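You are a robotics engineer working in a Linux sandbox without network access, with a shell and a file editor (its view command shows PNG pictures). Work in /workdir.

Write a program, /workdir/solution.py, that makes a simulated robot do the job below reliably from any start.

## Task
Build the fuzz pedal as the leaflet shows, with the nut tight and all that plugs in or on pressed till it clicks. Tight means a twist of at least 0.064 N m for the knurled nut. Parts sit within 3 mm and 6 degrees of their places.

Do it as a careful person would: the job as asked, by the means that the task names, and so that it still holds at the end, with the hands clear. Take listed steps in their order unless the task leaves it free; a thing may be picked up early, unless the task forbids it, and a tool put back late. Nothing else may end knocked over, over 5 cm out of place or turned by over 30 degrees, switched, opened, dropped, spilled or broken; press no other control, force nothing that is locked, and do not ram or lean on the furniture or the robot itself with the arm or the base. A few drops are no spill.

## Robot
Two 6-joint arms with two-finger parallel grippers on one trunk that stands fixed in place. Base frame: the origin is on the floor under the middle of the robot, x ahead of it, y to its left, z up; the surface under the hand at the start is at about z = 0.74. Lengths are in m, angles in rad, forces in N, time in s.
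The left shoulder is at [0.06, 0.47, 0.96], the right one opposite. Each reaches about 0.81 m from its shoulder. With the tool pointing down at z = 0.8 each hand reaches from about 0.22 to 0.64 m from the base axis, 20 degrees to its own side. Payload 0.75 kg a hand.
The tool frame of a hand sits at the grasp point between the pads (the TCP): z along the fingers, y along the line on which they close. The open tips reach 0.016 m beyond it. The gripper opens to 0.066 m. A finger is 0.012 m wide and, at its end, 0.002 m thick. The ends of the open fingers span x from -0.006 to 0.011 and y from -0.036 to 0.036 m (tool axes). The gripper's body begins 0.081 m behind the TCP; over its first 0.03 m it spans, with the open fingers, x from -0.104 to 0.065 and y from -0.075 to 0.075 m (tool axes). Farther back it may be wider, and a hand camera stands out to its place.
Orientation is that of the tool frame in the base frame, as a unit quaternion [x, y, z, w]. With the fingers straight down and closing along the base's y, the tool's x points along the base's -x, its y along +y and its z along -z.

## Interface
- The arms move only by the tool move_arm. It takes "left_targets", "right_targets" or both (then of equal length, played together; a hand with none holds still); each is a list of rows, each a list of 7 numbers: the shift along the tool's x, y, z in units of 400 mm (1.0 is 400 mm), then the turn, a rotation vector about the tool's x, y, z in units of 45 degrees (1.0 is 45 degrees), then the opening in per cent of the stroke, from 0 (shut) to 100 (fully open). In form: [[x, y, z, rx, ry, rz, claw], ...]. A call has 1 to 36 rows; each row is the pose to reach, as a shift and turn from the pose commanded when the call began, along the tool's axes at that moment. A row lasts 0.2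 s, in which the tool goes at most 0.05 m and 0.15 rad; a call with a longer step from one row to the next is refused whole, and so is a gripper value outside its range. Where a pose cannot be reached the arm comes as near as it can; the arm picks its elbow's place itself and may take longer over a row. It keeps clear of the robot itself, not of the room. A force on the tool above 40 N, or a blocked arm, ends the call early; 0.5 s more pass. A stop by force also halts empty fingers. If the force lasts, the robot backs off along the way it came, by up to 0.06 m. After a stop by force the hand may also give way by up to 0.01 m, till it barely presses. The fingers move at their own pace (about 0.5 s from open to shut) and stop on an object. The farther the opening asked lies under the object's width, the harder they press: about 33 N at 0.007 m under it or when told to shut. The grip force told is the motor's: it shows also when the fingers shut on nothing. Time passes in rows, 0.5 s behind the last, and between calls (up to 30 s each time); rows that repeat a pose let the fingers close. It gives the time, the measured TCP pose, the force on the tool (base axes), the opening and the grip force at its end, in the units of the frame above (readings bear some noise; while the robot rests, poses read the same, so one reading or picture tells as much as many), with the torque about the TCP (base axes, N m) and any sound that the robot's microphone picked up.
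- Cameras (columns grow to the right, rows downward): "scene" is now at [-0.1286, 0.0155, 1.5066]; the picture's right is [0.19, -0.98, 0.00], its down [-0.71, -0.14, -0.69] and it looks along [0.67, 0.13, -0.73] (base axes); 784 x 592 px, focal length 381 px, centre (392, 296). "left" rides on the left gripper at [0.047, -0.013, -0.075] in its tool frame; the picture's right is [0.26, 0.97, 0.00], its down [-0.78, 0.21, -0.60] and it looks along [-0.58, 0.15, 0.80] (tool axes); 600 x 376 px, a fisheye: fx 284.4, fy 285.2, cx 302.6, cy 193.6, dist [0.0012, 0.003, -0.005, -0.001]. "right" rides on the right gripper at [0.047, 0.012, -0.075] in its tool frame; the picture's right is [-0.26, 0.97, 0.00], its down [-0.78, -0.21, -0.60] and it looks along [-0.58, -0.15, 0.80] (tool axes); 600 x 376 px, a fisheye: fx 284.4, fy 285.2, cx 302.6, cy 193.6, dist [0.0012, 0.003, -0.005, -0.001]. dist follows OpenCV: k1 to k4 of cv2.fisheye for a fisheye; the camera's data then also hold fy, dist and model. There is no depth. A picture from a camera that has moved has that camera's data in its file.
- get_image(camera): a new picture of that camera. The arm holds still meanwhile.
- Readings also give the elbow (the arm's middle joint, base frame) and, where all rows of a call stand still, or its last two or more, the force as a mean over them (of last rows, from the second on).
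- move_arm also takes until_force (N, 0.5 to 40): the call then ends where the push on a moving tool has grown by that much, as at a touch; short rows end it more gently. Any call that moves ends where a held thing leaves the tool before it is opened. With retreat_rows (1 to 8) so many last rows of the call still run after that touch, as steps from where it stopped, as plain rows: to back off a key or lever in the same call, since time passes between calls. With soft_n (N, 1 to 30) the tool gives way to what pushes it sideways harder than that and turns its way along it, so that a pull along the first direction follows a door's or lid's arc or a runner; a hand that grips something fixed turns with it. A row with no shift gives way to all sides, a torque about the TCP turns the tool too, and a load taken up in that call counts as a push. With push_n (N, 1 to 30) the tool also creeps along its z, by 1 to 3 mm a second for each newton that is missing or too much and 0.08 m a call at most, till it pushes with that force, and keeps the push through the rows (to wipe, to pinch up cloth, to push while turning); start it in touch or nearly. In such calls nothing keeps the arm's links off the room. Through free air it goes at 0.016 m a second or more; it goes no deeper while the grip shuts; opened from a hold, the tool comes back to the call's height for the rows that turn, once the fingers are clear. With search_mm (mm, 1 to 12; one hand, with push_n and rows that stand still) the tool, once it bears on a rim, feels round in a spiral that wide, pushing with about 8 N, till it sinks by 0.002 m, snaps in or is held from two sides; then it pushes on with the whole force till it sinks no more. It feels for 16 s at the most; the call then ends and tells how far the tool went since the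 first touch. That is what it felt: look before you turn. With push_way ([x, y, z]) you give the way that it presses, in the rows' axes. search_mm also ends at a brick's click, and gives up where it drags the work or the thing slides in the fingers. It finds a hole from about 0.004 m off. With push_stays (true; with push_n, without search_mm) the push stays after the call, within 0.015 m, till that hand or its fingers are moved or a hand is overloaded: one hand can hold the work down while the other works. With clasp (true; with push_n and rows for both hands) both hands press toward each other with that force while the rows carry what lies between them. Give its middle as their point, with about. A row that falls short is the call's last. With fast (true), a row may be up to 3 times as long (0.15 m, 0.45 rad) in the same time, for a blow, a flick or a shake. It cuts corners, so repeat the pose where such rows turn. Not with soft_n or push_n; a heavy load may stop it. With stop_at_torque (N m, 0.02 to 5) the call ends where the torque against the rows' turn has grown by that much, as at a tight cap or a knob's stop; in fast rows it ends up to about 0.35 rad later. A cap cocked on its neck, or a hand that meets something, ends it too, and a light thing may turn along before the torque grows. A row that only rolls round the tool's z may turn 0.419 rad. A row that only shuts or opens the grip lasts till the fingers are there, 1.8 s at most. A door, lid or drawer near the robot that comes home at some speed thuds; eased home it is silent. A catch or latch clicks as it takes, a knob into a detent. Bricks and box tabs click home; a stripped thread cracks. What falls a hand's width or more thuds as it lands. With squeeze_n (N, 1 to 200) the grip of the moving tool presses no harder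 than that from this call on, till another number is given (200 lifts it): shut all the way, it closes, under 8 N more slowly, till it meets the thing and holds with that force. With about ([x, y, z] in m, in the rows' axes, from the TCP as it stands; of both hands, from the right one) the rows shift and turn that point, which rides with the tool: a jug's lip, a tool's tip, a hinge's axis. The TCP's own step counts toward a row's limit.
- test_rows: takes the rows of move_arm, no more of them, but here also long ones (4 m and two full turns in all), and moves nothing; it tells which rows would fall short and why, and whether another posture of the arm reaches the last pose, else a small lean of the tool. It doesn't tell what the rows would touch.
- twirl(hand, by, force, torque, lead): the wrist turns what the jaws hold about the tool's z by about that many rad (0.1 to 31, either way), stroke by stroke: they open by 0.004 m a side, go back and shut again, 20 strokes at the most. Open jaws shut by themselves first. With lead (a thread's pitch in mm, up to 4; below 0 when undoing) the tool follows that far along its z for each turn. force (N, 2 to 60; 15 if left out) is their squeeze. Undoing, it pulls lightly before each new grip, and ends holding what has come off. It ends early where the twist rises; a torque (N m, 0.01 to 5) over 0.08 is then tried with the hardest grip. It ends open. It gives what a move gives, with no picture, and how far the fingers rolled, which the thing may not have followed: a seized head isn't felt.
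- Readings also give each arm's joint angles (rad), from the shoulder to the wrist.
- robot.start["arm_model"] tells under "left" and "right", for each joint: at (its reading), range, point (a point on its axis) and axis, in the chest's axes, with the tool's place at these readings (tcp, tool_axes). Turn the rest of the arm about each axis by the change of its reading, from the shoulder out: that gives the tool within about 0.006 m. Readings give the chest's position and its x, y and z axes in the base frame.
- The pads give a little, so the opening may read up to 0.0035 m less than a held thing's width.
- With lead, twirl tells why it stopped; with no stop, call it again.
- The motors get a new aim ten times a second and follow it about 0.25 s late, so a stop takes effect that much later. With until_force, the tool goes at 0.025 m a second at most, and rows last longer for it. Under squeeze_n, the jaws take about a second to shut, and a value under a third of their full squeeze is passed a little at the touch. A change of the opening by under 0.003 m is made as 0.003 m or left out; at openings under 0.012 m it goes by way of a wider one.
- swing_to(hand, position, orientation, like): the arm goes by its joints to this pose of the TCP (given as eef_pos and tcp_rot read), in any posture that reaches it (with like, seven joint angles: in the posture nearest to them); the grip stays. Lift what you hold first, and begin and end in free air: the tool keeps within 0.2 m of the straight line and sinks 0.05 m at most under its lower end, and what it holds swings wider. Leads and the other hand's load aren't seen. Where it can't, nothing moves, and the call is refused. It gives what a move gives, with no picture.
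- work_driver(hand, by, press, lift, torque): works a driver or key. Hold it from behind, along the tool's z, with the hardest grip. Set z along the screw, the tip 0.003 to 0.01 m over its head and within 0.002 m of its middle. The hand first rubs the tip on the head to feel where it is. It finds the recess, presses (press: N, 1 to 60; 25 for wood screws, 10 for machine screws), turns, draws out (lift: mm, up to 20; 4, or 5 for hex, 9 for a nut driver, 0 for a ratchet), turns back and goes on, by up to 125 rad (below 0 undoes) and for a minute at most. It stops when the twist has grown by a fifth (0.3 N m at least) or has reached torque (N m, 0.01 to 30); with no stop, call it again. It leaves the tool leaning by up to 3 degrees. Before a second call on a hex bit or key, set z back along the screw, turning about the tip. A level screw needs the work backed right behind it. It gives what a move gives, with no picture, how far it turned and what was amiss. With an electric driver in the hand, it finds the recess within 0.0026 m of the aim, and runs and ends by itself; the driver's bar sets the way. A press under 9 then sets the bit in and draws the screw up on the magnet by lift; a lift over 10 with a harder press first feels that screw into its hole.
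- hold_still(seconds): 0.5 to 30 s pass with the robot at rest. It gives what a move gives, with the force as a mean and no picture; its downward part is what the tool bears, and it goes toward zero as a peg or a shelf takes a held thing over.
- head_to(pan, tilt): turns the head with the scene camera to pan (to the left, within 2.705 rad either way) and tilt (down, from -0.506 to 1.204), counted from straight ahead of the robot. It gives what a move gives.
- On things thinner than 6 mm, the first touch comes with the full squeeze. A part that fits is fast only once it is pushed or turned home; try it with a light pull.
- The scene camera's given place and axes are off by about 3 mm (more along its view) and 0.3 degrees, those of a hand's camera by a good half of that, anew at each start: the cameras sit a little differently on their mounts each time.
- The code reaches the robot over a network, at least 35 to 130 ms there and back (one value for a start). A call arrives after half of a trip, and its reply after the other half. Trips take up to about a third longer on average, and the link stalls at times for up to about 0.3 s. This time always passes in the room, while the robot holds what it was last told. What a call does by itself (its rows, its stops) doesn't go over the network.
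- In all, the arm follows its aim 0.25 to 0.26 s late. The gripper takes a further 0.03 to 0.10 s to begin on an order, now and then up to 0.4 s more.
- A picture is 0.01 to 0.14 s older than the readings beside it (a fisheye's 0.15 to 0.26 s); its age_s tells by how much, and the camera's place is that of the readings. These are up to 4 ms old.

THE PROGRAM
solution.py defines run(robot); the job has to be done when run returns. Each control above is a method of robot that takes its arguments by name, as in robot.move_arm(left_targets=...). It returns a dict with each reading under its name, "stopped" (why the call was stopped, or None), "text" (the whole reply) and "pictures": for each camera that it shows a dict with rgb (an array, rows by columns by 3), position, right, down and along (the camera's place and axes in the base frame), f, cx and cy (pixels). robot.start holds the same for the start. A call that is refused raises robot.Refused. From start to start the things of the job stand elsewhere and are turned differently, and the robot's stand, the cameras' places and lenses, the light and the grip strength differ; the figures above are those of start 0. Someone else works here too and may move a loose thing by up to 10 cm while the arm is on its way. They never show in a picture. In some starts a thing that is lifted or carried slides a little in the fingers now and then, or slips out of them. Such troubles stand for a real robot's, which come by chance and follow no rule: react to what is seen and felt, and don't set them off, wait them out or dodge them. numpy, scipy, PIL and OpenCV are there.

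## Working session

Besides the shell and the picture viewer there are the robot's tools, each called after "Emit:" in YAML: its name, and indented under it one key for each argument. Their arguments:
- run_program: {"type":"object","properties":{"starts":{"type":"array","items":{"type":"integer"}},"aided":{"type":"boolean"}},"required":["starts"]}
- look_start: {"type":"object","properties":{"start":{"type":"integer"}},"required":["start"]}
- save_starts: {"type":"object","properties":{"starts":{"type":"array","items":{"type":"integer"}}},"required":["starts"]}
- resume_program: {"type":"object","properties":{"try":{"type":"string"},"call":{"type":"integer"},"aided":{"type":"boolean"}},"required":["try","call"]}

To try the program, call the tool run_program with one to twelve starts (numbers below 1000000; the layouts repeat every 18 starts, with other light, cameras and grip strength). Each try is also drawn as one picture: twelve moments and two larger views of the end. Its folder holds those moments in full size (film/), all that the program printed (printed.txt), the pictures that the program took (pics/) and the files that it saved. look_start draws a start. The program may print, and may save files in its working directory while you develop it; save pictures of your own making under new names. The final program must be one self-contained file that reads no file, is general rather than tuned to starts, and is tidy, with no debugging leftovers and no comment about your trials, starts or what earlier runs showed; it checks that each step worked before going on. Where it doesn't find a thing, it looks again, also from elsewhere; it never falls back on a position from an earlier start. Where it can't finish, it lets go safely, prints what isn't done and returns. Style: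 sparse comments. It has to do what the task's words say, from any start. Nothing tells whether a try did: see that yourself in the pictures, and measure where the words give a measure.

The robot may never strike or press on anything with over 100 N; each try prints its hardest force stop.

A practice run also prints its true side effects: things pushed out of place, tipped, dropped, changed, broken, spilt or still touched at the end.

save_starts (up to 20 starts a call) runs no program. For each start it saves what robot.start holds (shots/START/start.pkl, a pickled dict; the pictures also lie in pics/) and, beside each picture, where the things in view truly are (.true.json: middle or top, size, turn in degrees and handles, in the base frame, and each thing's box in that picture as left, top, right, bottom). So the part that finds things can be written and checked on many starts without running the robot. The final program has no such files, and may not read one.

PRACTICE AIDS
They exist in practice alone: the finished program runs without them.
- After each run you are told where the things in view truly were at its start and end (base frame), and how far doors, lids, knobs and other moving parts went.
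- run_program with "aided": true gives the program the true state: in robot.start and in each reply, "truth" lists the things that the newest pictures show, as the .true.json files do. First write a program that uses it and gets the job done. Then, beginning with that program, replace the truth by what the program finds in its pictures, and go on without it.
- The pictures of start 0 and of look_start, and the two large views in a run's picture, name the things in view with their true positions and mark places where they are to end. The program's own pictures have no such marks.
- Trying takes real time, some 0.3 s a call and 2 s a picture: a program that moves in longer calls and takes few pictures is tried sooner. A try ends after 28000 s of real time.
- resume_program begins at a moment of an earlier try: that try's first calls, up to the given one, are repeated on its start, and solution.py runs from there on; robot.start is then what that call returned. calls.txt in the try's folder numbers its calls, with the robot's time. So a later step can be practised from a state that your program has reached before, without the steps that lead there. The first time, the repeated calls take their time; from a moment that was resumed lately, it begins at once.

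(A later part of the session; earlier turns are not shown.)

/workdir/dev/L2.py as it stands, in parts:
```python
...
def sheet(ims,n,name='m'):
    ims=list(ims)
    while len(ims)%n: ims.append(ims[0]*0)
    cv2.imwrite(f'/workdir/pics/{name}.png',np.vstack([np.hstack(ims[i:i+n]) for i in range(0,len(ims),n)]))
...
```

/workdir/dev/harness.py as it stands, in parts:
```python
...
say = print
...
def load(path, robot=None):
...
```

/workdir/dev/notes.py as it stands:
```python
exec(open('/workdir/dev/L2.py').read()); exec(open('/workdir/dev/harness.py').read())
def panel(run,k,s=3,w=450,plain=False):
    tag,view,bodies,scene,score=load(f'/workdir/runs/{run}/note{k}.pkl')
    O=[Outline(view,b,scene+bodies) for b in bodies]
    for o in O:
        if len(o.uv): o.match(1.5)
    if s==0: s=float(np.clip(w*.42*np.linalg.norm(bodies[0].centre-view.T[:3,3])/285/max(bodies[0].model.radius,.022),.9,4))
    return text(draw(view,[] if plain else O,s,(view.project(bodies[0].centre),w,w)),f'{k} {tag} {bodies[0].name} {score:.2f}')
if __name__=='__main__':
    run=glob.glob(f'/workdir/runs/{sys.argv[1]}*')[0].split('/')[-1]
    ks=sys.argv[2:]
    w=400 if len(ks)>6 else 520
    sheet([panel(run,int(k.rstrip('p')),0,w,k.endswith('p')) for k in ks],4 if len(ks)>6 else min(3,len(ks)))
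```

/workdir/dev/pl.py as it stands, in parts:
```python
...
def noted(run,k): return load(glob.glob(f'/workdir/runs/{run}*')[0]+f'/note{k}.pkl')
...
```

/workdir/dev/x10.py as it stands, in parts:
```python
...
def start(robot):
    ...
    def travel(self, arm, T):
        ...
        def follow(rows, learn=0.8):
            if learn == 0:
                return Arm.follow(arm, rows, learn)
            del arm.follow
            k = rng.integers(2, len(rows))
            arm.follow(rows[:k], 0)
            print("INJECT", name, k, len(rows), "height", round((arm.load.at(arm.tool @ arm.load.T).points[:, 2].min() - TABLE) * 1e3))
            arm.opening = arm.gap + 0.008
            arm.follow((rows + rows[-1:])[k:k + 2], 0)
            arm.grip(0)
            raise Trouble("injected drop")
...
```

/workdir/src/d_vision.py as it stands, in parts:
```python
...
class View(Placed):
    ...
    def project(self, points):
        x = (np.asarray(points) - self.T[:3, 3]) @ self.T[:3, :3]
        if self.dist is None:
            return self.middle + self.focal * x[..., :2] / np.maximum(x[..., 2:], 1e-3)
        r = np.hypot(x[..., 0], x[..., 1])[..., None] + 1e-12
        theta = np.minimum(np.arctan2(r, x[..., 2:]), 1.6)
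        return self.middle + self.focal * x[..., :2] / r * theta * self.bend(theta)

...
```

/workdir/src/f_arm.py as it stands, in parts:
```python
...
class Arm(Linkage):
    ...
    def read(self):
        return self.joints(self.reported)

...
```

```bash
cd /workdir; sed -i 's/arm.opening = arm.gap + 0.008/arm.opening = min(arm.gap + 0.008, STROKE)/' dev/x10.py; cat dev/sm.py; cat dev/n2.py; cat dev/st2.py; cat dev/pl.py
```

```text
import sys,glob,re
# sm.py RUN : one line per part
for d in sorted(glob.glob(f'/workdir/runs/{sys.argv[1]}*'),key=lambda s:int(s.split('start')[-1])):
    L=open(d+'/log.txt').read().split('\n'); out=[]; cur='pre'; ev=[]
    def flush():
        global ev
        s=''.join(ev); ev=[]
        s=s.replace('TEs','',1) if s.startswith('TEs') else s
        if s.strip(): out.append(f'{cur}:{s.strip()}')
    for l in L:
        if l.startswith('====='): flush(); cur=l[6:].replace('transistor ','tr').replace('yellow ','y').replace('blue ','b').replace('red ','r').replace('black ','b').replace('white ','w')
        elif l.startswith('take'): ev.append('T')
        elif l.startswith('put'): ev.append('p')
        elif l.startswith('ABOVE'): ev.append('E')
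        elif l.startswith('PUSH'): ev.append('!')
        elif l.startswith('FEEL'): ev.append('f')
        elif l.startswith('PECK'): ev.append('k')
        elif l.startswith('SLID'): ev.append('S')
        elif ' point ' in l:
            a=float(l.replace(']',' ').split()[-1]); ev.append(f'@{a:.0f}' if abs(a)>2.4 else '')
        elif 'heard' in l: ev.append(''.join({'snap':'s','pop':'P'}.get(w,f'<{w}>') for w in re.findall(r'\w+',l.split('heard:')[1].split('|')[0])))
        elif l.startswith('Trouble'): ev.append(' ['+l.split(': ',1)[1][:50].replace('the ','')+'] ')
        elif l.startswith('Not done'): ev.append(' ['+l[:70]+'] ')
        elif ' search ' in l and ev[-1:]!=['?']: ev.append('?')
        elif 'leant' in l: ev.append('<leant>')
        elif ' check ' in l:
            sc=float(re.search(r'score (\S+)',l).group(1))
            if sc<0.3: ev.append(f'(chk {sc})')
        elif l.startswith('NUT'): turns=l.split()[1]
        elif 'twists' in l: tw=re.findall(r'-?[\d.]+',l.split(']')[0])
        elif l.startswith('== check') and ' nut t=' in l: ev.append(f' {turns} '+','.join(tw[-5:]))
    flush(); print(d.split('/')[-1],' | '.join(out))
exec(open('/workdir/dev/notes.py').read().split("if __name__")[0])
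ims=[]
for a in sys.argv[2:]:
    if '_' in a: run=glob.glob(f'/workdir/runs/{a}*')[0].split('/')[-1]; continue
    ims.append(panel(run,int(a.rstrip('p')),0,int(sys.argv[1]),a.endswith('p')))
sheet(ims,1600//int(sys.argv[1]))
exec(open('/workdir/dev/st.py').read().split("if __name__")[0])
ims=[]
for run,ks in (('053_start34',(127,128)),('053_start34',(150,152,153)),('053_start34',(121,122)),('055_start13',(40,41,42)),('055_start13',(34,35,36)),('055_start1',(14,15,16)),('055_start1',(8,9,10)),('055_start13',(6,7,8)),('055_start1',(35,36,37)),('055_start1',(29,30,31)),('055_start13',(24,25,26)),('055_start13',(28,29)),('055_start1',(41,42,43)),('055_start13',(12,13,14)),('055_start13',(18,19,20))):
    N=[noted(run,k) for k in ks]; b=N[-1][2][0]; sc=[o for o in N[-1][3] if o.name!=b.name]
    say('TRUE',b.name,b.centre,b.T[2,:3])
    ims+=case([n[1] for n in N],b.name,b.centre*[1,1,0]+[0,0,.74],sc)
sheet([cv2.resize(i,(170,170)) for i in ims],9)
exec(open('/workdir/dev/L2.py').read()); exec(open('/workdir/dev/harness.py').read())
def job_at(run,ck=None):
    d=glob.glob(f'/workdir/runs/{run}*')[0]
    f=f'{d}/ck{ck}.pkl' if ck else sorted(glob.glob(d+'/ck*.pkl'),key=lambda s:int(s.split('ck')[-1][:-4]))[-1]
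    job=load(f); job.planner.parts.update({k:v for k,v in KIT.items() if k!='base'}); return job
def plan_view(job,extra=()):
    im=np.full((700,1000,3),235,np.uint8)
    px=lambda p:np.c_[500-p[...,1]*1100,(0.76-p[...,0])*1100].astype(np.int32)
    cv2.polylines(im,[px(job.bench.fence.points[job.bench.fence.vertices])],True,(160,160,160))
    for b in job.bench.others()+list(extra):
        for pr in b.model.prisms:
            cv2.fillConvexPoly(im,cv2.convexHull(px(apply(b.T,pr.points))),PALETTE[pr.colour][::-1])
        cv2.putText(im,b.name,tuple(px(b.centre[None])[0]+[8,0]),0,.35,(0,0,0))
    for a in job.arms:
        for r in (.54,.6): cv2.circle(im,tuple(px(a.shoulder[None])[0]),int(r*1100),(0,0,200) if a is job.planner.builder else (200,150,0))
    return im
def noted(run,k): return load(glob.glob(f'/workdir/runs/{run}*')[0]+f'/note{k}.pkl')
def survey_of(run):
    d=glob.glob(f'/workdir/runs/{run}*')[0]
    ck=min(int(s.split('ck')[-1][:-4]) for s in glob.glob(d+'/ck*.pkl'))
    job=job_at(run,ck); L=pickle.load(open(d+'/log.pkl','rb'))[:40]; views=[]
    for a in job.arms:
        a.offsets=np.zeros(6)
        reads=[l[3] for l in L if l[0]==a.hand]
        for f in [f for f in sorted(glob.glob(f'{d}/pics/*_{a.hand}.json')) if '000_' not in f][:13]:
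            p=json.load(open(f)); p['rgb']=np.ascontiguousarray(cv2.imread(f[:-4]+'png')[:,:,::-1])
            T=View(p).T; read=min(reads,key=lambda r:np.linalg.norm(a.camera(r)-T))
            views.append(a.view(p,read,STROKE))
    return job,views
def views_of(run,job,numbers):
    d=glob.glob(f'/workdir/runs/{run}*')[0]; L=pickle.load(open(d+'/log.pkl','rb')); views=[]
    for n in numbers:
        f=[f for f in glob.glob(f'{d}/pics/{n:03d}_*.json') if 'scene' not in f and 'true' not in f][0]
        a=[a for a in job.arms if a.hand in f][0]
        p=json.load(open(f)); p['rgb']=np.ascontiguousarray(cv2.imread(f[:-4]+'png')[:,:,::-1])
        T=View(p).T; read=min([l[3] for l in L if l[0]==a.hand],key=lambda r:np.linalg.norm(a.forward(r)@NOM[a.hand]-T))
        views.append(a.view(p,read,STROKE))
    return views
```

```bash
cd /workdir; for s in 49 53; do echo "=== $s"; grep -n -A28 "INJECT board" runs/057_start$s/log.txt | cut -c1-170; done
```

```text
=== 49
81:INJECT board 5 7 height 46
82-Trouble with fitting the board: injected drop
83-      stray 0.64 0.12 [ 407.51 -126.55  758.58] [-0.01  0.    1.  ]
84-      stray 0.64 0.12 [ 407.5  -126.56  758.54] [-0.01  0.    1.  ]
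85-      stray 0.64 0.12 [ 407.48 -126.56  758.5 ] [-0.01 -0.    1.  ]
86-      stray 0.27 -0.04 [ 387.16 -130.07  745.14] [ 0.53 -0.25 -0.81]
87-      stray 0.23 -0.11 [ 397.81 -125.93  758.99] [-0.57  0.32 -0.76]
88-      stray 0.64 0.12 [ 407.49 -126.55  758.55] [-0.01  0.    1.  ]
89-  note 19 search board score 0.31 d [ -1.03   1.49 -20.84] [0. 0. 0.]
90-     up [-0.01  0.    1.  ] True
91-      stray 0.63 0.11 [ 407.49 -126.55  758.54] [-0. -0.  1.]
92-      stray 0.63 0.11 [ 407.49 -126.55  758.54] [-0. -0.  1.]
93-      stray 0.63 0.1 [ 407.47 -126.55  758.48] [-0. -0.  1.]
94-      stray 0.23 -0.16 [ 394.99 -128.03  757.77] [-0.31 -0.16 -0.94]
95-      stray 0.14 -0.09 [ 397.99 -133.9   756.08] [-0.58 -0.35 -0.74]
96-      stray 0.63 0.11 [ 407.5  -126.55  758.56] [-0.  0.  1.]
97-  note 20 search board score 0.30 d [ -1.03   1.49 -20.82] [0. 0. 0.]
98-     up [-0.  0.  1.] True
99-      stray 0.66 0.2 [ 407.59 -126.54  758.77] [-0.01  0.    1.  ]
100-      stray 0.66 0.2 [ 407.58 -126.54  758.76] [-0.01  0.    1.  ]
101-      stray 0.66 0.2 [ 407.55 -126.54  758.68] [-0.01  0.    1.  ]
102-      stray 0.66 0.2 [ 407.57 -126.55  758.73] [-0.01  0.    1.  ]
103-      stray 0.66 0.2 [ 407.55 -126.54  758.68] [-0.01  0.    1.  ]
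104-      stray 0.66 0.2 [ 407.56 -126.54  758.71] [-0.01  0.    1.  ]
105-  note 21 search board score 0.36 d [ -0.97   1.5  -20.67] [0. 0. 0.]
106-     up [-0.01  0.    1.  ] True
107-      stray 0.62 0.0 [ 407.96 -126.14  759.07] [-0.  0.  1.]
108-      stray 0.61 0.0 [ 407.96 -126.14  759.08] [-0.  0.  1.]
109-      stray 0.2 -0.25 [ 396.22 -122.53  759.09] [-0.63  0.28 -0.72]
=== 53
96:INJECT board 12 16 height 44
97-Trouble with fitting the board: injected drop
98-      stray 0.66 -0.04 [353.34 -46.98 764.7 ] [ 0.02 -0.18  0.98]
99-      stray 0.3 -0.09 [354.91 -51.16 741.57] [ 0.4  -0.24 -0.88]
100-      stray 0.23 -0.22 [353.4  -51.51 747.22] [-0.38  0.1  -0.92]
101-      stray 0.29 -0.13 [360.64 -55.07 745.32] [-0.65  0.35 -0.68]
102-      stray 0.36 -0.37 [354.45 -51.19 754.72] [-0.1  -0.14 -0.99]
103-      stray 0.27 -0.09 [354.28 -52.08 739.1 ] [-0.29  0.43 -0.86]
104-  note 27 search board score 0.24 d [  7.93  13.65 -23.11] [0. 0. 0.]
105-     up [ 0.02 -0.18  0.98] True
106-      stray 0.66 0.07 [353.32 -46.96 764.74] [ 0.02 -0.18  0.98]
107-      stray 0.66 0.08 [353.32 -46.97 764.73] [ 0.02 -0.18  0.98]
108-      stray 0.66 0.08 [353.33 -46.97 764.72] [ 0.02 -0.18  0.98]
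109-      stray 0.66 0.08 [353.32 -46.97 764.73] [ 0.02 -0.18  0.98]
110-      stray 0.66 0.08 [353.33 -46.97 764.71] [ 0.02 -0.18  0.98]
111-      stray 0.66 0.08 [353.32 -46.97 764.73] [ 0.02 -0.18  0.98]
112-  note 28 search board score 0.30 d [  7.92  13.66 -23.1 ] [0. 0. 0.]
113-     up [ 0.02 -0.18  0.98] True
114-      stray 0.66 0.04 [353.68 -47.38 765.25] [ 0.02 -0.17  0.98]
115-      stray 0.66 0.04 [353.68 -47.38 765.25] [ 0.02 -0.17  0.98]
116-  note 29 search board score 0.28 d [  8.27  13.25 -22.56] [0. 0. 0.]
117-     up [ 0.02 -0.17  0.98] True
118-      stray 0.66 0.24 [353.34 -46.99 764.68] [ 0.02 -0.17  0.98]
119-      stray 0.66 0.24 [353.34 -46.98 764.69] [ 0.02 -0.17  0.98]
120-      stray 0.66 0.24 [353.34 -46.98 764.69] [ 0.02 -0.17  0.98]
121-      stray 0.66 0.24 [353.34 -47.   764.68] [ 0.02 -0.17  0.98]
122-      stray 0.66 0.24 [353.34 -46.98 764.69] [ 0.02 -0.17  0.98]
123-      stray 0.66 0.24 [353.34 -46.98 764.69] [ 0.02 -0.17  0.98]
124-  note 30 search board score 0.38 d [  7.93  13.64 -23.13] [0. 0. 0.]
```

```bash
cd /workdir; export OMP_NUM_THREADS=1; sed -i "s|        elif l.startswith('Trouble'): ev.append(' \['+l.split(': ',1)\[1\]\[:50\].replace('the ','')+'\] ')|        elif l.startswith('Trouble'):\n            m=' ['+l.split(': ',1)[1][:40].replace('the ','')+'] '; ev.append('*' if m in ev[-6:] or ev[-3:].count('*') and m in ev else m)|" dev/sm.py; python3 dev/n2.py 520 057_start49 19 19p 21p 057_start53 28 28p 30p; cat src/d_vision.py | sed -n 1,110p; sed -n 55,135p src/g_find.py
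```

```text
# ---------------------------------------------------------------- pictures and model fitting

def tint(rgb):
    """Two log colour ratios and the log brightness."""
    c = np.log(np.maximum(rgb, 0) + 8.0)
    return np.stack([c[..., 0] - c[..., 1], (c[..., 0] + c[..., 1]) / 2 - c[..., 2], c.mean(-1)], -1)


TINTS = tint(np.array(list(PALETTE.values()), float))
BARE, FINGER_COLOUR, BLACK, WHITE = (COLOURS.index(c) for c in ("table", "finger", "black", "white"))


def agreement(look, colour):
    """How well (-1 to 1) pixels of View.look go with a colour of the palette."""
    a, b, level = look[..., 0], look[..., 1], look[..., 2]
    name, (ta, tb, _) = COLOURS[colour], TINTS[colour]
    vivid = ramp(np.hypot(a, b), *((0.5, 0.8) if name == "orange" else (0.13, 0.33)))
    if name == "gap":
        return np.full_like(a, 0.4)
    if hypot(ta, tb) > 0.4:
        return 2 * vivid * np.exp(-(wrap(np.arctan2(b, a) - atan2(tb, ta)) / (17 * DEG)) ** 2) - 1
    if name == "hole":
        return 2 * ramp(-level, 0, 0.6) - 1
    if name == "black":
        return 2 * ramp(-level, 0.1, 0.55) * (1 - vivid) - 1
    if name in ("white", "cream"):
        return 1.5 * ramp(level, -0.05, 0.25) * (1 - ramp(np.hypot(a, b), 0.3, 0.5)) - 0.5
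    if name == "steel":
        return (1.6 * ramp(look[..., 3], 0.03, 0.12) - 0.6) * (1 - vivid) - 0.3 * vivid
    return 0.4 - 1.4 * vivid


class View(Placed):
    """A picture with its camera's pose T; riders are bodies given in the camera's frame."""

    def __init__(self, picture, balance=(1.0, 1.0, 1.0)):
        axes = np.array([picture[k] for k in ("right", "down", "along")], float).T
        self.T = pose(picture["position"], Rotation.from_matrix(axes).as_matrix())
        self.focal = np.array([picture["f"], picture.get("fy", picture["f"])])
        self.middle = np.array([picture["cx"], picture["cy"]]) - 0.5
        self.dist = picture.get("dist")
        self.picture, self.raw, self.balance = picture, picture["rgb"], np.float32(balance)
        self.size = np.array(self.raw.shape[1::-1])
        self.riders, self.others = [], []

    def bend(self, theta):
        k = self.dist
        return 1 + theta ** 2 * (k[0] + theta ** 2 * (k[1] + theta ** 2 * (k[2] + theta ** 2 * k[3])))

    def project(self, points):
        x = (np.asarray(points) - self.T[:3, 3]) @ self.T[:3, :3]
        if self.dist is None:
            return self.middle + self.focal * x[..., :2] / np.maximum(x[..., 2:], 1e-3)
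        r = np.hypot(x[..., 0], x[..., 1])[..., None] + 1e-12
        theta = np.minimum(np.arctan2(r, x[..., 2:]), 1.6)
        return self.middle + self.focal * x[..., :2] / r * theta * self.bend(theta)

    def rays(self, uv):
        x = (np.asarray(uv, float) - self.middle) / self.focal
        if self.dist is None:
            return unit(np.concatenate([x, np.ones_like(x[..., :1])], -1)) @ self.T[:3, :3].T
        r = theta = np.hypot(x[..., 0], x[..., 1])[..., None] + 1e-12
        for _ in range(3):
            theta = r / self.bend(theta)
        return np.concatenate([x / r * np.sin(theta), np.cos(theta)], -1) @ self.T[:3, :3].T

    def on_level(self, uv, z):
        rays = self.rays(uv)
        return self.T[:3, 3] + rays * (z - self.T[2, 3]) / np.minimum(rays[..., 2:], -1e-3)

    def inside(self, uv, margin=3):
        ok = ((uv > margin) & (uv < self.size - 1 - margin)).all(-1)
        return ok if self.dist is None else ok & (np.linalg.norm(uv - self.middle, axis=-1) < 0.97 * self.focal[0] - margin)

    def sample(self, uv):
        uv = np.float32(uv)
        x0, y0 = np.clip(uv.reshape(-1, 2).min(0) - 3, 0, self.size - 4).astype(int)
        x1, y1 = np.maximum(uv.reshape(-1, 2).max(0) + 4, [x0 + 4, y0 + 4]).astype(int)
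        return cv2.remap(np.float32(self.raw[y0:y1, x0:x1]), uv[..., 0] - np.float32(x0), uv[..., 1] - np.float32(y0),
                         cv2.INTER_CUBIC, borderMode=cv2.BORDER_REPLICATE) * self.balance

    def blockers(self):
        return [b.at(self.T @ b.T) for b in self.riders] + self.others

    @cached_property
    def clear(self):
        """The pixels that show neither the lens's rim nor the fingers."""
        uv = np.stack(np.meshgrid(np.arange(1.5, self.size[0], 4), np.arange(1.5, self.size[1], 4)), -1)
        free = cast(self.riders, np.zeros(3), self.rays(uv.reshape(-1, 2)) @ self.T[:3, :3])[1] < 0
        free = cv2.erode(np.uint8(free.reshape(uv.shape[:2]) & self.inside(uv, 0)), np.ones((3, 3), np.uint8))
        return cv2.resize(free, tuple(self.size), interpolation=cv2.INTER_NEAREST) > 0

    @cached_property
    def look(self):
        """Per pixel: two colour ratios, brightness against the table nearby, and roughness."""
        look = tint(cv2.GaussianBlur(np.float32(self.raw), (0, 0), 0.6) * self.balance)
        level = look[::4, ::4, 2]
        grey = np.float32(self.clear[::4, ::4] & (np.hypot(look[::4, ::4, 0], look[::4, ::4, 1]) < 0.2))
        weight, spread = grey, 0.022 * self.focal[0] / max(self.T[2, 3] - TABLE, 0.12) / 4
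        for _ in range(3):
            table = (cv2.GaussianBlur(level * weight, (0, 0), spread) + 5e-3) / (cv2.GaussianBlur(weight, (0, 0), spread) + 1e-3)
            weight = grey / (1 + ((level - table) / 0.15) ** 4)
        level = look[..., 2].copy()
        look[..., 2] -= cv2.resize(table, tuple(self.size))
        return np.dstack([look, cv2.GaussianBlur(np.abs(level - cv2.GaussianBlur(level, (0, 0), 2)), (0, 0), 0.8)])

    def colours_at(self, bodies, uv):
        """Depth, body index, prism index and colour index that the models predict at these pixels."""
        bodies = list(bodies) + self.blockers()
        self.agree = {c: cv2.dilate(np.float32(agreement(look, c)), slack) * self.seen for c in {*model.colours, self.key, BARE}}

    def compare(self, body):
        """For each shift of the body: its likeness, and the share of it in sight."""
        depth, prism = body.model.cast(apply(inv(body.T), self.eye), self.rays.reshape(-1, 3) @ body.T[:3, :3])
        colour = np.where(prism < 0, -1, body.model.colours[prism]).reshape(self.rays.shape[:2])
        # Only the top of a white thing is brighter than the table.
        height = np.where(colour == WHITE, depth.reshape(colour.shape) * self.rays[..., 2], -1)
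        colour[(colour == WHITE) & (height < height.max() - 0.7 * MM)] = BARE
        shape = np.uint8(colour >= 0)
        ring = np.float32(cv2.dilate(shape, np.ones((7, 7), np.uint8)) - cv2.dilate(shape, np.ones((3, 3), np.uint8)))
        layers = {c: np.float32(colour == c) for c in np.unique(colour[colour >= 0])}
        weights = {c: (layer.sum() + 10) ** -0.5 for c, layer in layers.items()}
        total = sum(weights[c] * layers[c].sum() for c in layers)
        likeness = sum(cv2.matchTemplate(self.agree[c], layers[c] * weights[c], cv2.TM_CCORR) for c in layers) / total
        likeness -= cv2.matchTemplate(np.maximum(self.agree[self.key], 0), ring, cv2.TM_CCORR) / ring.sum()
        return likeness, cv2.matchTemplate(self.seen, np.float32(shape), cv2.TM_CCORR) / shape.sum()


def best_views(views, place, scene, count, favoured):
    def merit(view):
        uv = view.project(place + np.array([[0, 0, 0], [1, 0, 0], [-1, 0, 0], [0, 1, 0], [0, -1, 0]]) * 0.012)
        uv = uv[view.inside(uv)]
        shown = (view.colours_at(scene, uv)[1] < 0).sum() if len(uv) else 0
        distance = np.linalg.norm(place - view.T[:3, 3])
        return shown ** 2 / distance * (distance < FAR) * (1 if view in favoured else 0.4)

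    merits = np.array([merit(view) for view in views])
    return [views[i] for i in np.argsort(-merits)[:count] if merits[i] > 0.3 * merits.max()]


def likeness(views, body, key, scene):
    """How well the colours of the pictures go with a body."""
    place = apply(body.T, body.model.centres[0])
    sums = np.sum([Patch(view, body.model, key, place, 0, scene).compare(body) for view in views], 0).ravel()
    return sums[0] / (sums[1] + 0.1)


def fit_lying(views, body, scene, reaches, rise=0.3, tilt=0.5):
    """Fits a body whose height and tilt are known within so many mm and degrees; gives how well the pictures bear it out."""
    fit = Fit(scene).free(body, [8, 8, rise], [tilt, tilt, 15]).see(views, [body])
    for view in views[1:]:
        fit.free(view, *((0.5, 0.15) if view.arm is views[0].arm else (1.5, 0.3)))
    before = [view.T for view in views]
    fit.solve(reaches)
    for view, T in zip(views, before):
        view.T = T
    return fit.support()


def orient(views, body, scene, marks=MARKS):
    """Turns a body that stands till its mark, if it has one, lies where the views show it; gives by what margin."""
    mark, scores = marks.get(body.name.split()[-1]), []
    if not mark or max((body.T @ P)[2, 2] for P in mark.poses) < 0.9:
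        return 0.0
    for P in mark.poses:
        values, world = [[-1e-9]], apply(body.T @ P, mark.points)
        for view in views:
            uv = view.project(world)
            depth, which = view.colours_at([body.at(body.T @ P)] + scene, uv)[:2]
            slack = np.where(which == 0, mark.depth, 1.5 * MM)
            shown = view.inside(uv) & (depth > np.linalg.norm(world - view.T[:3, 3], axis=1) - slack)
            if shown.any():
                values.append(mark.measure(cv2.remap(view.look, np.float32(uv[None, shown]), None, cv2.INTER_LINEAR)[0]))
        scores.append(np.concatenate(values).mean())
    if len(scores) < 5: print("      orient", body.name, np.array(scores))  #D
    body.T = body.T @ mark.poses[np.argmax(scores)]
    return max(scores) - np.median(scores)


def pointer_angle(view, knob):
    """By how much the pale line on a knob's top is turned from where its pose has it."""
    along, across = np.arange(2, 6.3, 0.25), np.arange(-2, 2.1, 0.2)

    def paleness(angle):
        points = grid(across, along, [16]) @ rot_z(angle).T * MM
        look = cv2.remap(view.look, np.float32(view.project(apply(knob.T, points))[None]), None, cv2.INTER_LINEAR)[0]
        vivid = np.hypot(look[:, 0], look[:, 1]).reshape(len(along), -1)
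        return ramp(-vivid / np.percentile(vivid, 75), -0.8, -0.3) + 1e-9

    angle = max(np.arange(-pi, pi, 6 * DEG), key=lambda angle: paleness(angle)[:, np.abs(across) < 0.7].sum())
```

View /workdir/pics/m.png

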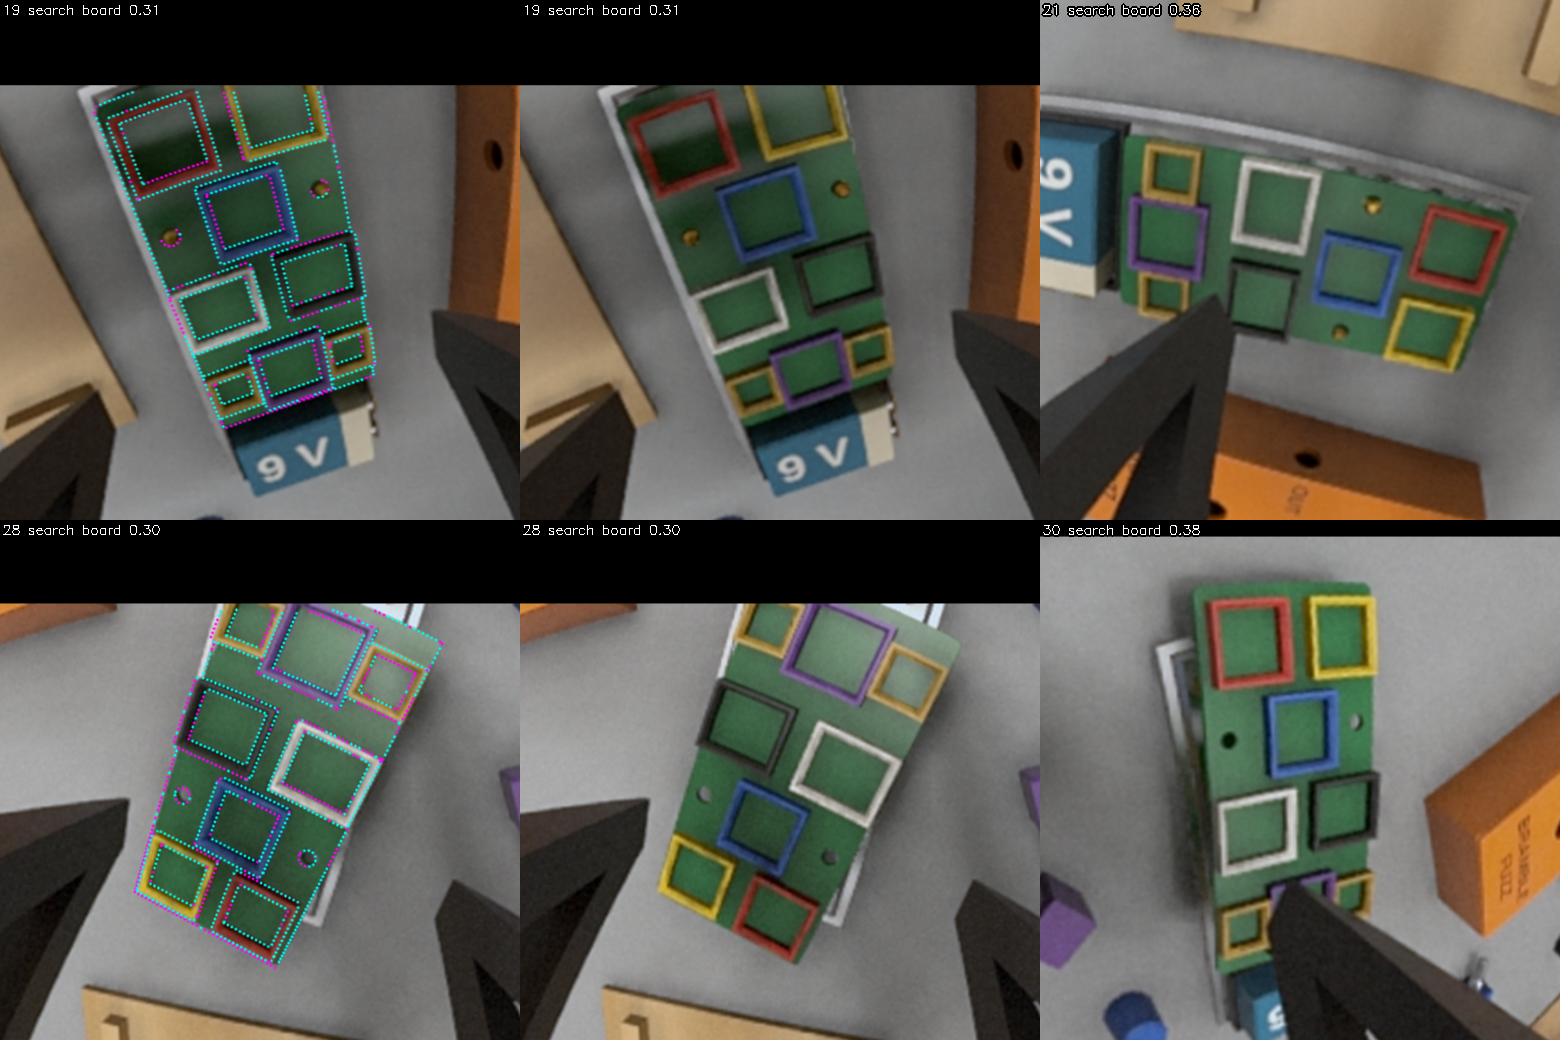

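```bash
cd /workdir; for s in "50 transistor 1" "58 transistor 2" "51 white jack"; do set -- $s; n=$1; shift; echo "=== $n"; grep -A400 "INJECT $*" runs/057_start$n/log.txt | grep -v "stray\|orient" | paste -sd' ' | sed 's/ *note /\nnote /g; s/  */ /g' | cut -c1-190 | head -14; done; echo; grep -m1 -A30 "===== black jack" runs/057_start54/log.txt | grep -v stray| cut -c1-150;  echo; grep -m1 -A60 "INJECT board" runs/057_start55/log.txt | grep -v stray| cut -c1-150 | head -20
```

```text
=== 50
INJECT transistor 1 7 12 height 32 Trouble with fitting the transistor 1: injected drop
note 62 search transistor 1 score 0.31 d [-157.04 -56.76 -44.2 ] [0. 0. 0.] up [-1. 0. -0.05] False
note 63 search transistor 1 score 0.04 d [-180.44 -93.12 -44.15] [0. 0. 0.] up [-0. 1. 0.] False
note 64 search transistor 1 score 0.29 d [-68.93 -66.59 -36.25] [0. 0. 0.] up [-0.97 -0.04 -0.23] True
note 65 search transistor 1 score 0.64 d [ 48.76 44.05 -42.11] [0. 0. 0.] up [0. 0. 1.] False
note 66 search transistor 1 score 0.24 d [ 84.72 75.83 -16.38] [0. 0. 0.] up [-0.02 -0.02 -1. ] True
note 67 search transistor 1 score 0.58 d [ 48.22 44.39 -41.52] [0. 0. 0.] up [0.02 0.02 1. ] True neighbour base 0.67
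note 68 locate transistor 1 score 0.28 d [-1.88 0.86 0.06] [ 0.04 -0.33 -0.37] Trouble with fitting the transistor 1: the transistor 1 is not where it was
note 69 search transistor 1 score 0.08 d [ 7.71 8.64 53.7 ] [0. 0. 0.] up [ 0.11 -0.36 0.93] True
note 70 search transistor 1 score 0.60 d [-0.24 0.31 1.54] [0. 0. 0.] up [0.01 0.02 1. ] True
note 71 search transistor 1 score 0.13 d [ 5.01 7.89 54.4 ] [0. 0. 0.] up [-0.02 0.01 -1. ] True
note 72 search transistor 1 score 0.29 d [97.85 32.64 -2.78] [0. 0. 0.] up [-1. 0. -0.06] False
note 73 search transistor 1 score 0.16 d [93.07 70.96 -0.6 ] [0. 0. 0.] up [-0. 0. -1.] False
note 74 search transistor 1 score 0.06 d [81.6 57.58 -2.6 ] [0. 0. 0.] up [-0. 1. -0.] False
=== 58
INJECT transistor 2 8 9 height 41 Trouble with fitting the transistor 2: injected drop
note 46 search transistor 2 score 0.37 d [ 0.15 1.45 -21.01] [0. 0. 0.] up [-0.08 -0.05 1. ] True
note 47 search transistor 2 score 0.39 d [ 0.67 0.85 -22.02] [0. 0. 0.] up [-0.11 -0.16 0.98] True
note 48 search transistor 2 score 0.36 d [ -0.58 -1.32 -17.48] [0. 0. 0.] up [-0.04 0.01 1. ] True
note 49 search transistor 2 score 0.02 d [-110.85 -56.16 -35.36] [0. 0. 0.] up [-0. -0. -1.] False
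note 50 search transistor 2 score 0.00 d [133.17 47.38 -11.3 ] [0. 0. 0.] up [-0.75 0.39 -0.54] True
note 51 search transistor 2 score 0.09 d [-109.11 -109.37 -37.51] [0. 0. 0.] up [-1. -0. -0.] False
note 52 search transistor 2 score 0.06 d [-108.64 190.66 -35.52] [0. 0. 0.] up [-0. 0. -1.] False
note 53 search transistor 2 score 0.18 d [172.28 124.66 35.67] [0. 0. 0.] up [ 0.22 0.89 -0.4 ] True
note 54 search transistor 2 score 0.14 d [153.09 70.48 11.43] [0. 0. 0.] up [-0.48 -0.02 -0.88] True
note 55 search transistor 2 score 0.57 d [-38.19 33.64 -37.59] [0. 0. 0.] up [-1. 0. -0.05] False
note 56 search transistor 2 score 0.28 d [-97.75 313.53 -37.6 ] [0. 0. 0.] up [-1. 0. -0.05] False
note 57 search transistor 2 score 0.10 d [-104.53 267.14 -35.55] [0. 0. 0.] up [ 0. -0. -1.] False
note 58 search transistor 2 score 0.08 d [-126.23 277.01 -35.52] [0. 0. 0.] up [ 0. -0. -1.] False
=== 51
INJECT white jack 5 8 height 51 Trouble with fitting the white jack: injected drop
note 66 search white jack score 0.40 d [-34.46 -41.86 -42.46] [0. 0. 0.] up [-0. 0.01 1. ] False
note 67 search white jack score 0.32 d [-34.83 -38.98 -42.13] [0. 0. 0.] up [ 0. -0. 1.] False
note 68 search white jack score 0.39 d [-33.23 -38.2 -37.88] [0. 0. 0.] up [-0.3 -0.09 0.95] True
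note 69 search white jack score 0.39 d [-34.64 -39.55 -42.06] [0. 0. 0.] up [0.01 0.01 1. ] False
note 70 search white jack score 0.39 d [-34.64 -39.55 -42.06] [0. 0. 0.] up [0.01 0.01 1. ] False
note 71 search white jack score 0.53 d [-34.97 -37.18 -39.74] [0. 0. 0.] up [-0.85 0.08 0.53] True
note 72 search white jack score 0.36 d [-35.32 -38.61 -42.5 ] [0. 0. 0.] up [0. 0.01 1. ] False neighbour base 0.59 Trouble with fitting the white jack: no hand can take the white jack
note 73 search white jack score 0.40 d [-1.52 1.67 0.04] [0. 0. 0.] up [ 0. -0.01 1. ] False
note 74 search white jack score 0.29 d [-1.6 1.17 0.2 ] [0. 0. 0.] up [-0. -0.01 1. ] False
note 75 search white jack score 0.29 d [-1.6 1.17 0.2 ] [0. 0. 0.] up [-0. -0.01 1. ] False
note 76 search white jack score 0.29 d [-1.6 1.17 0.2 ] [0. 0. 0.] up [-0. -0.01 1. ] False
note 77 search white jack score 0.29 d [-5.76 0.38 -0.03] [0. 0. 0.] up [0.01 0.01 1. ] False
note 78 search white jack score 0.30 d [-2.57 0.74 0.3 ] [0. 0. 0.] up [ 0. -0.01 1. ] False

===== black jack
      orient black jack [ 0.04 -0.03]
  note 63 locate black jack score 0.30 d [-0.49 -0.14  0.06] [-0.06  0.23  1.56]
Trouble with fitting the black jack: the black jack is not where it was
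  note 64 search black jack score 0.57 d [-0.82 -0.56  0.29] [0. 0. 0.]
     up [0.01 0.01 1.  ] False
      orient black jack [ 0.   -0.03]
      orient black jack [ 0.05 -0.04]
  note 65 locate black jack score 0.25 d [0.7  0.39 0.05] [-0.07  0.01  0.2 ]
Trouble with fitting the black jack: the black jack is not where it was
  note 66 search black jack score 0.60 d [-0.17 -0.18  0.06] [0. 0. 0.]
     up [0.01 0.01 1.  ] False
      orient black jack [ 0.01 -0.04]
      orient black jack [ 0.03 -0.03]
  note 67 locate black jack score 0.22 d [1.87 1.22 0.05] [0.16 0.01 1.36]
Trouble with fitting the black jack: the black jack is not where it was

INJECT board 3 7 height 42
Trouble with fitting the board: injected drop
  note 8 search board score 0.60 d [ 15.99  59.06 -43.51] [0. 0. 0.]
     up [-0.06  0.    1.  ] False
  note 9 search board score 0.65 d [ 14.48  58.53 -43.4 ] [0. 0. 0.]
     up [-0.07 -0.02  1.  ] False
   neighbour base 0.71
Trouble with fitting the board: no hand can take the board
  note 10 search board score 0.69 d [ 1.35  0.38 -0.25] [0. 0. 0.]
     up [-0.07  0.    1.  ] False
  note 11 search board score 0.68 d [ 1.24  0.32 -0.02] [0. 0. 0.]
     up [-0.08  0.    1.  ] False
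   neighbour base 0.72
Trouble with fitting the board: no hand can take the board
  note 12 search board score 0.69 d [ 0.35  0.45 -0.07] [0. 0. 0.]
     up [-0.07  0.01  1.  ] False
  note 13 search board score 0.68 d [0.27 0.38 0.13] [0. 0. 0.]
     up [-0.08  0.    1.  ] False
   neighbour base 0.72
Trouble with fitting the board: no hand can take the board
```

```bash
cd /workdir; export OMP_NUM_THREADS=1; python3 dev/n2.py 260 057_start50 65p 67p 68 68p 70p 057_start58 46p 47p 48p 55p 057_start51 66p 67p 68p 71p 72 057_start54 63 63p 65 67 67p 64p 057_start55 8 9 9p 10p
```

```text
(no output)
```

View /workdir/pics/m.png

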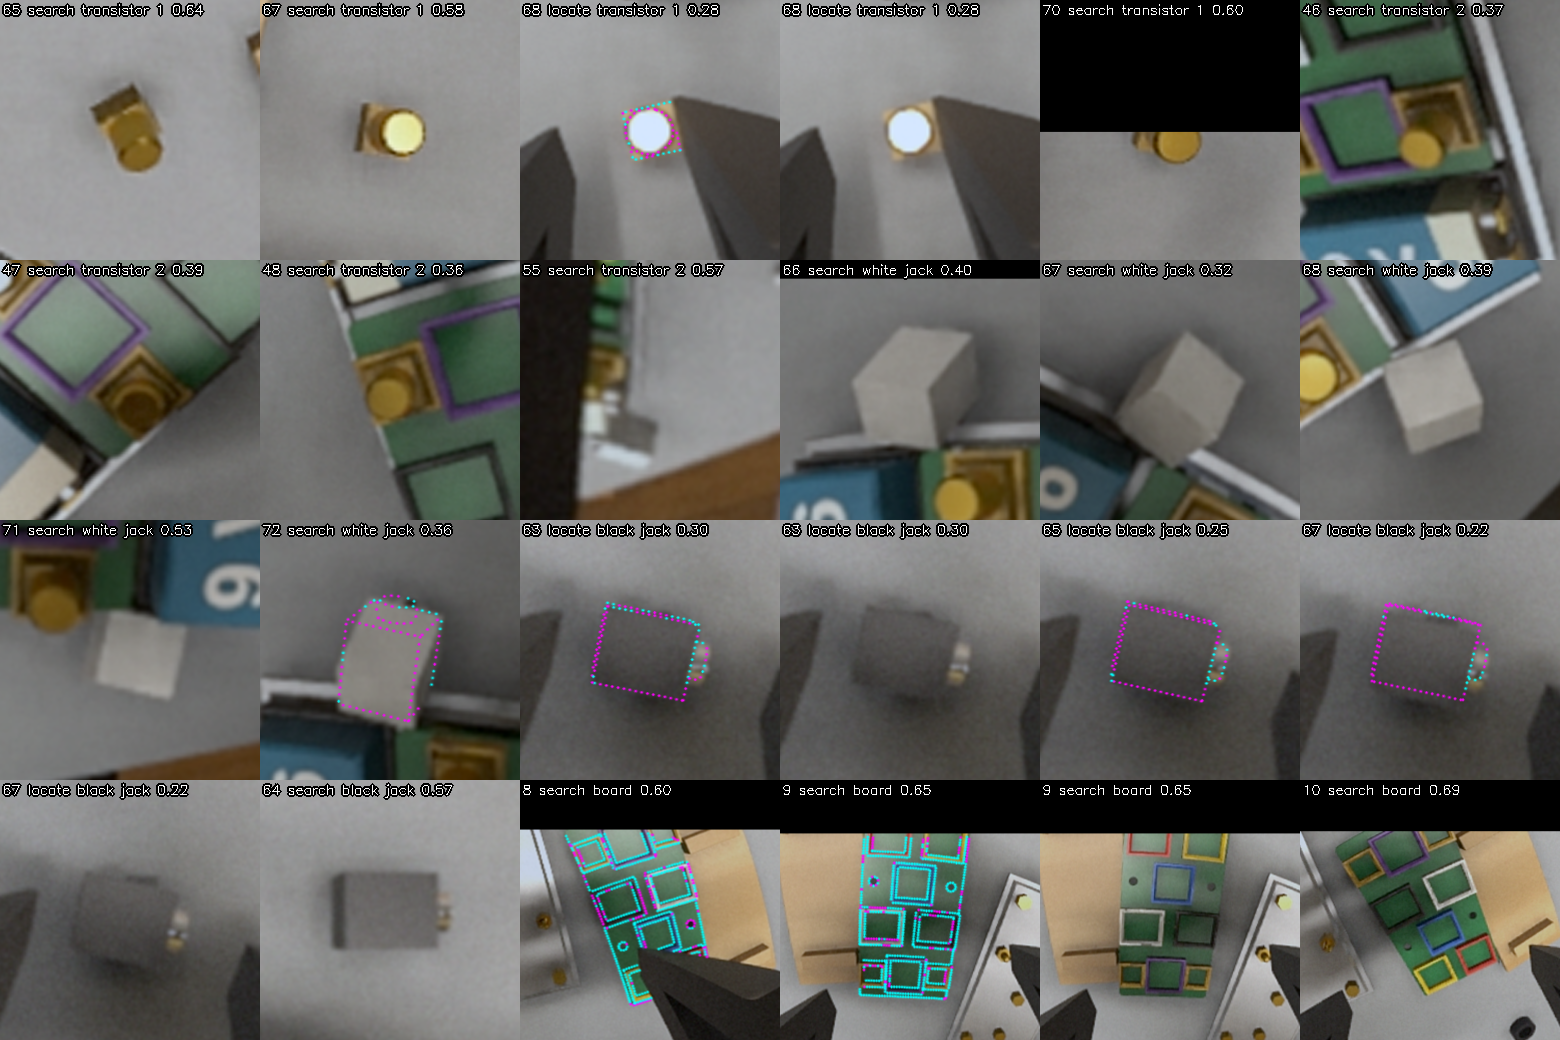

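```bash
cd /workdir; export OMP_NUM_THREADS=1; cat dev/st.py; ls runs/057_start50/pics | tail -80 | grep png | tr '\n' ' '; grep -n "get_image" runs/057_start50/calls.txt | tail -5; cat runs/057_start49/printed.txt | tail -5; ls runs/057_start49 | grep -v "pkl\|im0"
```

```text
exec(open('/workdir/dev/pl.py').read())
print=say
def show(views,body,scene,tag):
    out=[]
    for v in views:
        o=Outline(v,body,scene+[body])
        if len(o.uv): o.match(1.5)
        s=float(np.clip(260*.42*np.linalg.norm(body.centre-v.T[:3,3])/285/max(body.model.radius,.022),.6,3))
        out.append(text(draw(v,[o],s,(v.project(body.centre),260,260)),tag))
    return (out+[out[0]*0]*3)[:3]
def case(views,name,place,scene,part=None):
    t=time.time(); score,body=find_lost(views,name,part or KIT[name],np.array(place),scene)
    say(name,round(score,2),round(time.time()-t,1),'s',body and (body.centre,body.T[2,:3],body.perched))
    return show(views[-3:],body,scene,f'{name} {score:.2f}') if body else []
if __name__=='__main__':
    ims=[]
    N=[noted('054_start37',k) for k in (86,87,88)]; sc=[b for b in N[2][3] if b.name!='transistor 1']
    ims+=case([N[0][1],N[2][1]],'transistor 1',[.35,-.05,.74],sc)
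    N=[noted('054_start36',k) for k in (2,3,4,5)]; sc=[b for b in N[2][3]+N[2][2] if b.name!='board']
    ims+=case([N[0][1],N[1][1],N[3][1]],'board',[.46,.04,.74],sc)
    ims+=case([N[0][1],N[1][1],N[3][1]],'base',[.40,.02,.74],[b for b in sc if b.name!='base'])
    for ks in ((127,128),(150,152,153)):
        N=[noted('053_start34',k) for k in ks]; sc=[b for b in N[-1][3] if b.name!='cover']
        ims+=case([n[1] for n in N],'cover',N[-1][2][0].centre*[1,1,0]+[0,0,.74],sc)
    sheet(ims,6)
370_left.png 372_left.png 374_left.png 377_left.png 379_left.png 383_left.png 385_left.png 387_left.png 389_left.png 391_left.png 393_left.png 396_right.png 400_left.png 403_right.png 406_left.png 408_left.png 410_left.png 412_left.png 414_left.png 417_left.png 419_left.png 422_right.png 425_left.png 428_right.png 431_left.png 434_left.png 436_left.png 439_right.png 442_left.png 445_right.png 448_left.png 451_right.png 455_left.png 458_right.png 460_right.png 462_right.png 464_right.png 466_right.png 468_right.png 470_right.png 413:413 1299.7 s get_image
415:415 1303.3 s get_image
417:417 1309.4 s get_image
419:419 1314.1 s get_image
421:421 1319.7 s get_image
fitted 1 unlatched 0 pops 0 tight False real 909
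calls.txt
film
film.png
log.txt
pics
printed.txt
solution.py
```

```bash
cd /workdir; export OMP_NUM_THREADS=1; cat > dev/sk.py <<'E'
exec(open('/workdir/dev/st.py').read().split("if __name__")[0])
def seek_at(run,k): return load(glob.glob(f'/workdir/runs/{run}*')[0]+f'/seek{k}.pkl')
def mark(v,place,w=400):
    im=np.ascontiguousarray(v.raw[:,:,::-1]); cv2.circle(im,tuple(int(x) for x in v.project(place)),14,(0,0,255),1)
    return cv2.resize(im,(w,int(w*376/600)))
if __name__=='__main__':
    views,name,place,scene=seek_at('057_start50',72)
    say(len(views),place); P=noted('057_start50',68)[2][0].centre
    sheet([mark(v,P) for v in views[:12]],4)
    say([(b.name,b.centre) for b in scene if np.linalg.norm(b.centre-P)<.05])
E
python3 dev/sk.py
```

```text
6 [0.42 0.05 0.74]
[('board stand', array([0.42, 0.09, 0.74]))]
```

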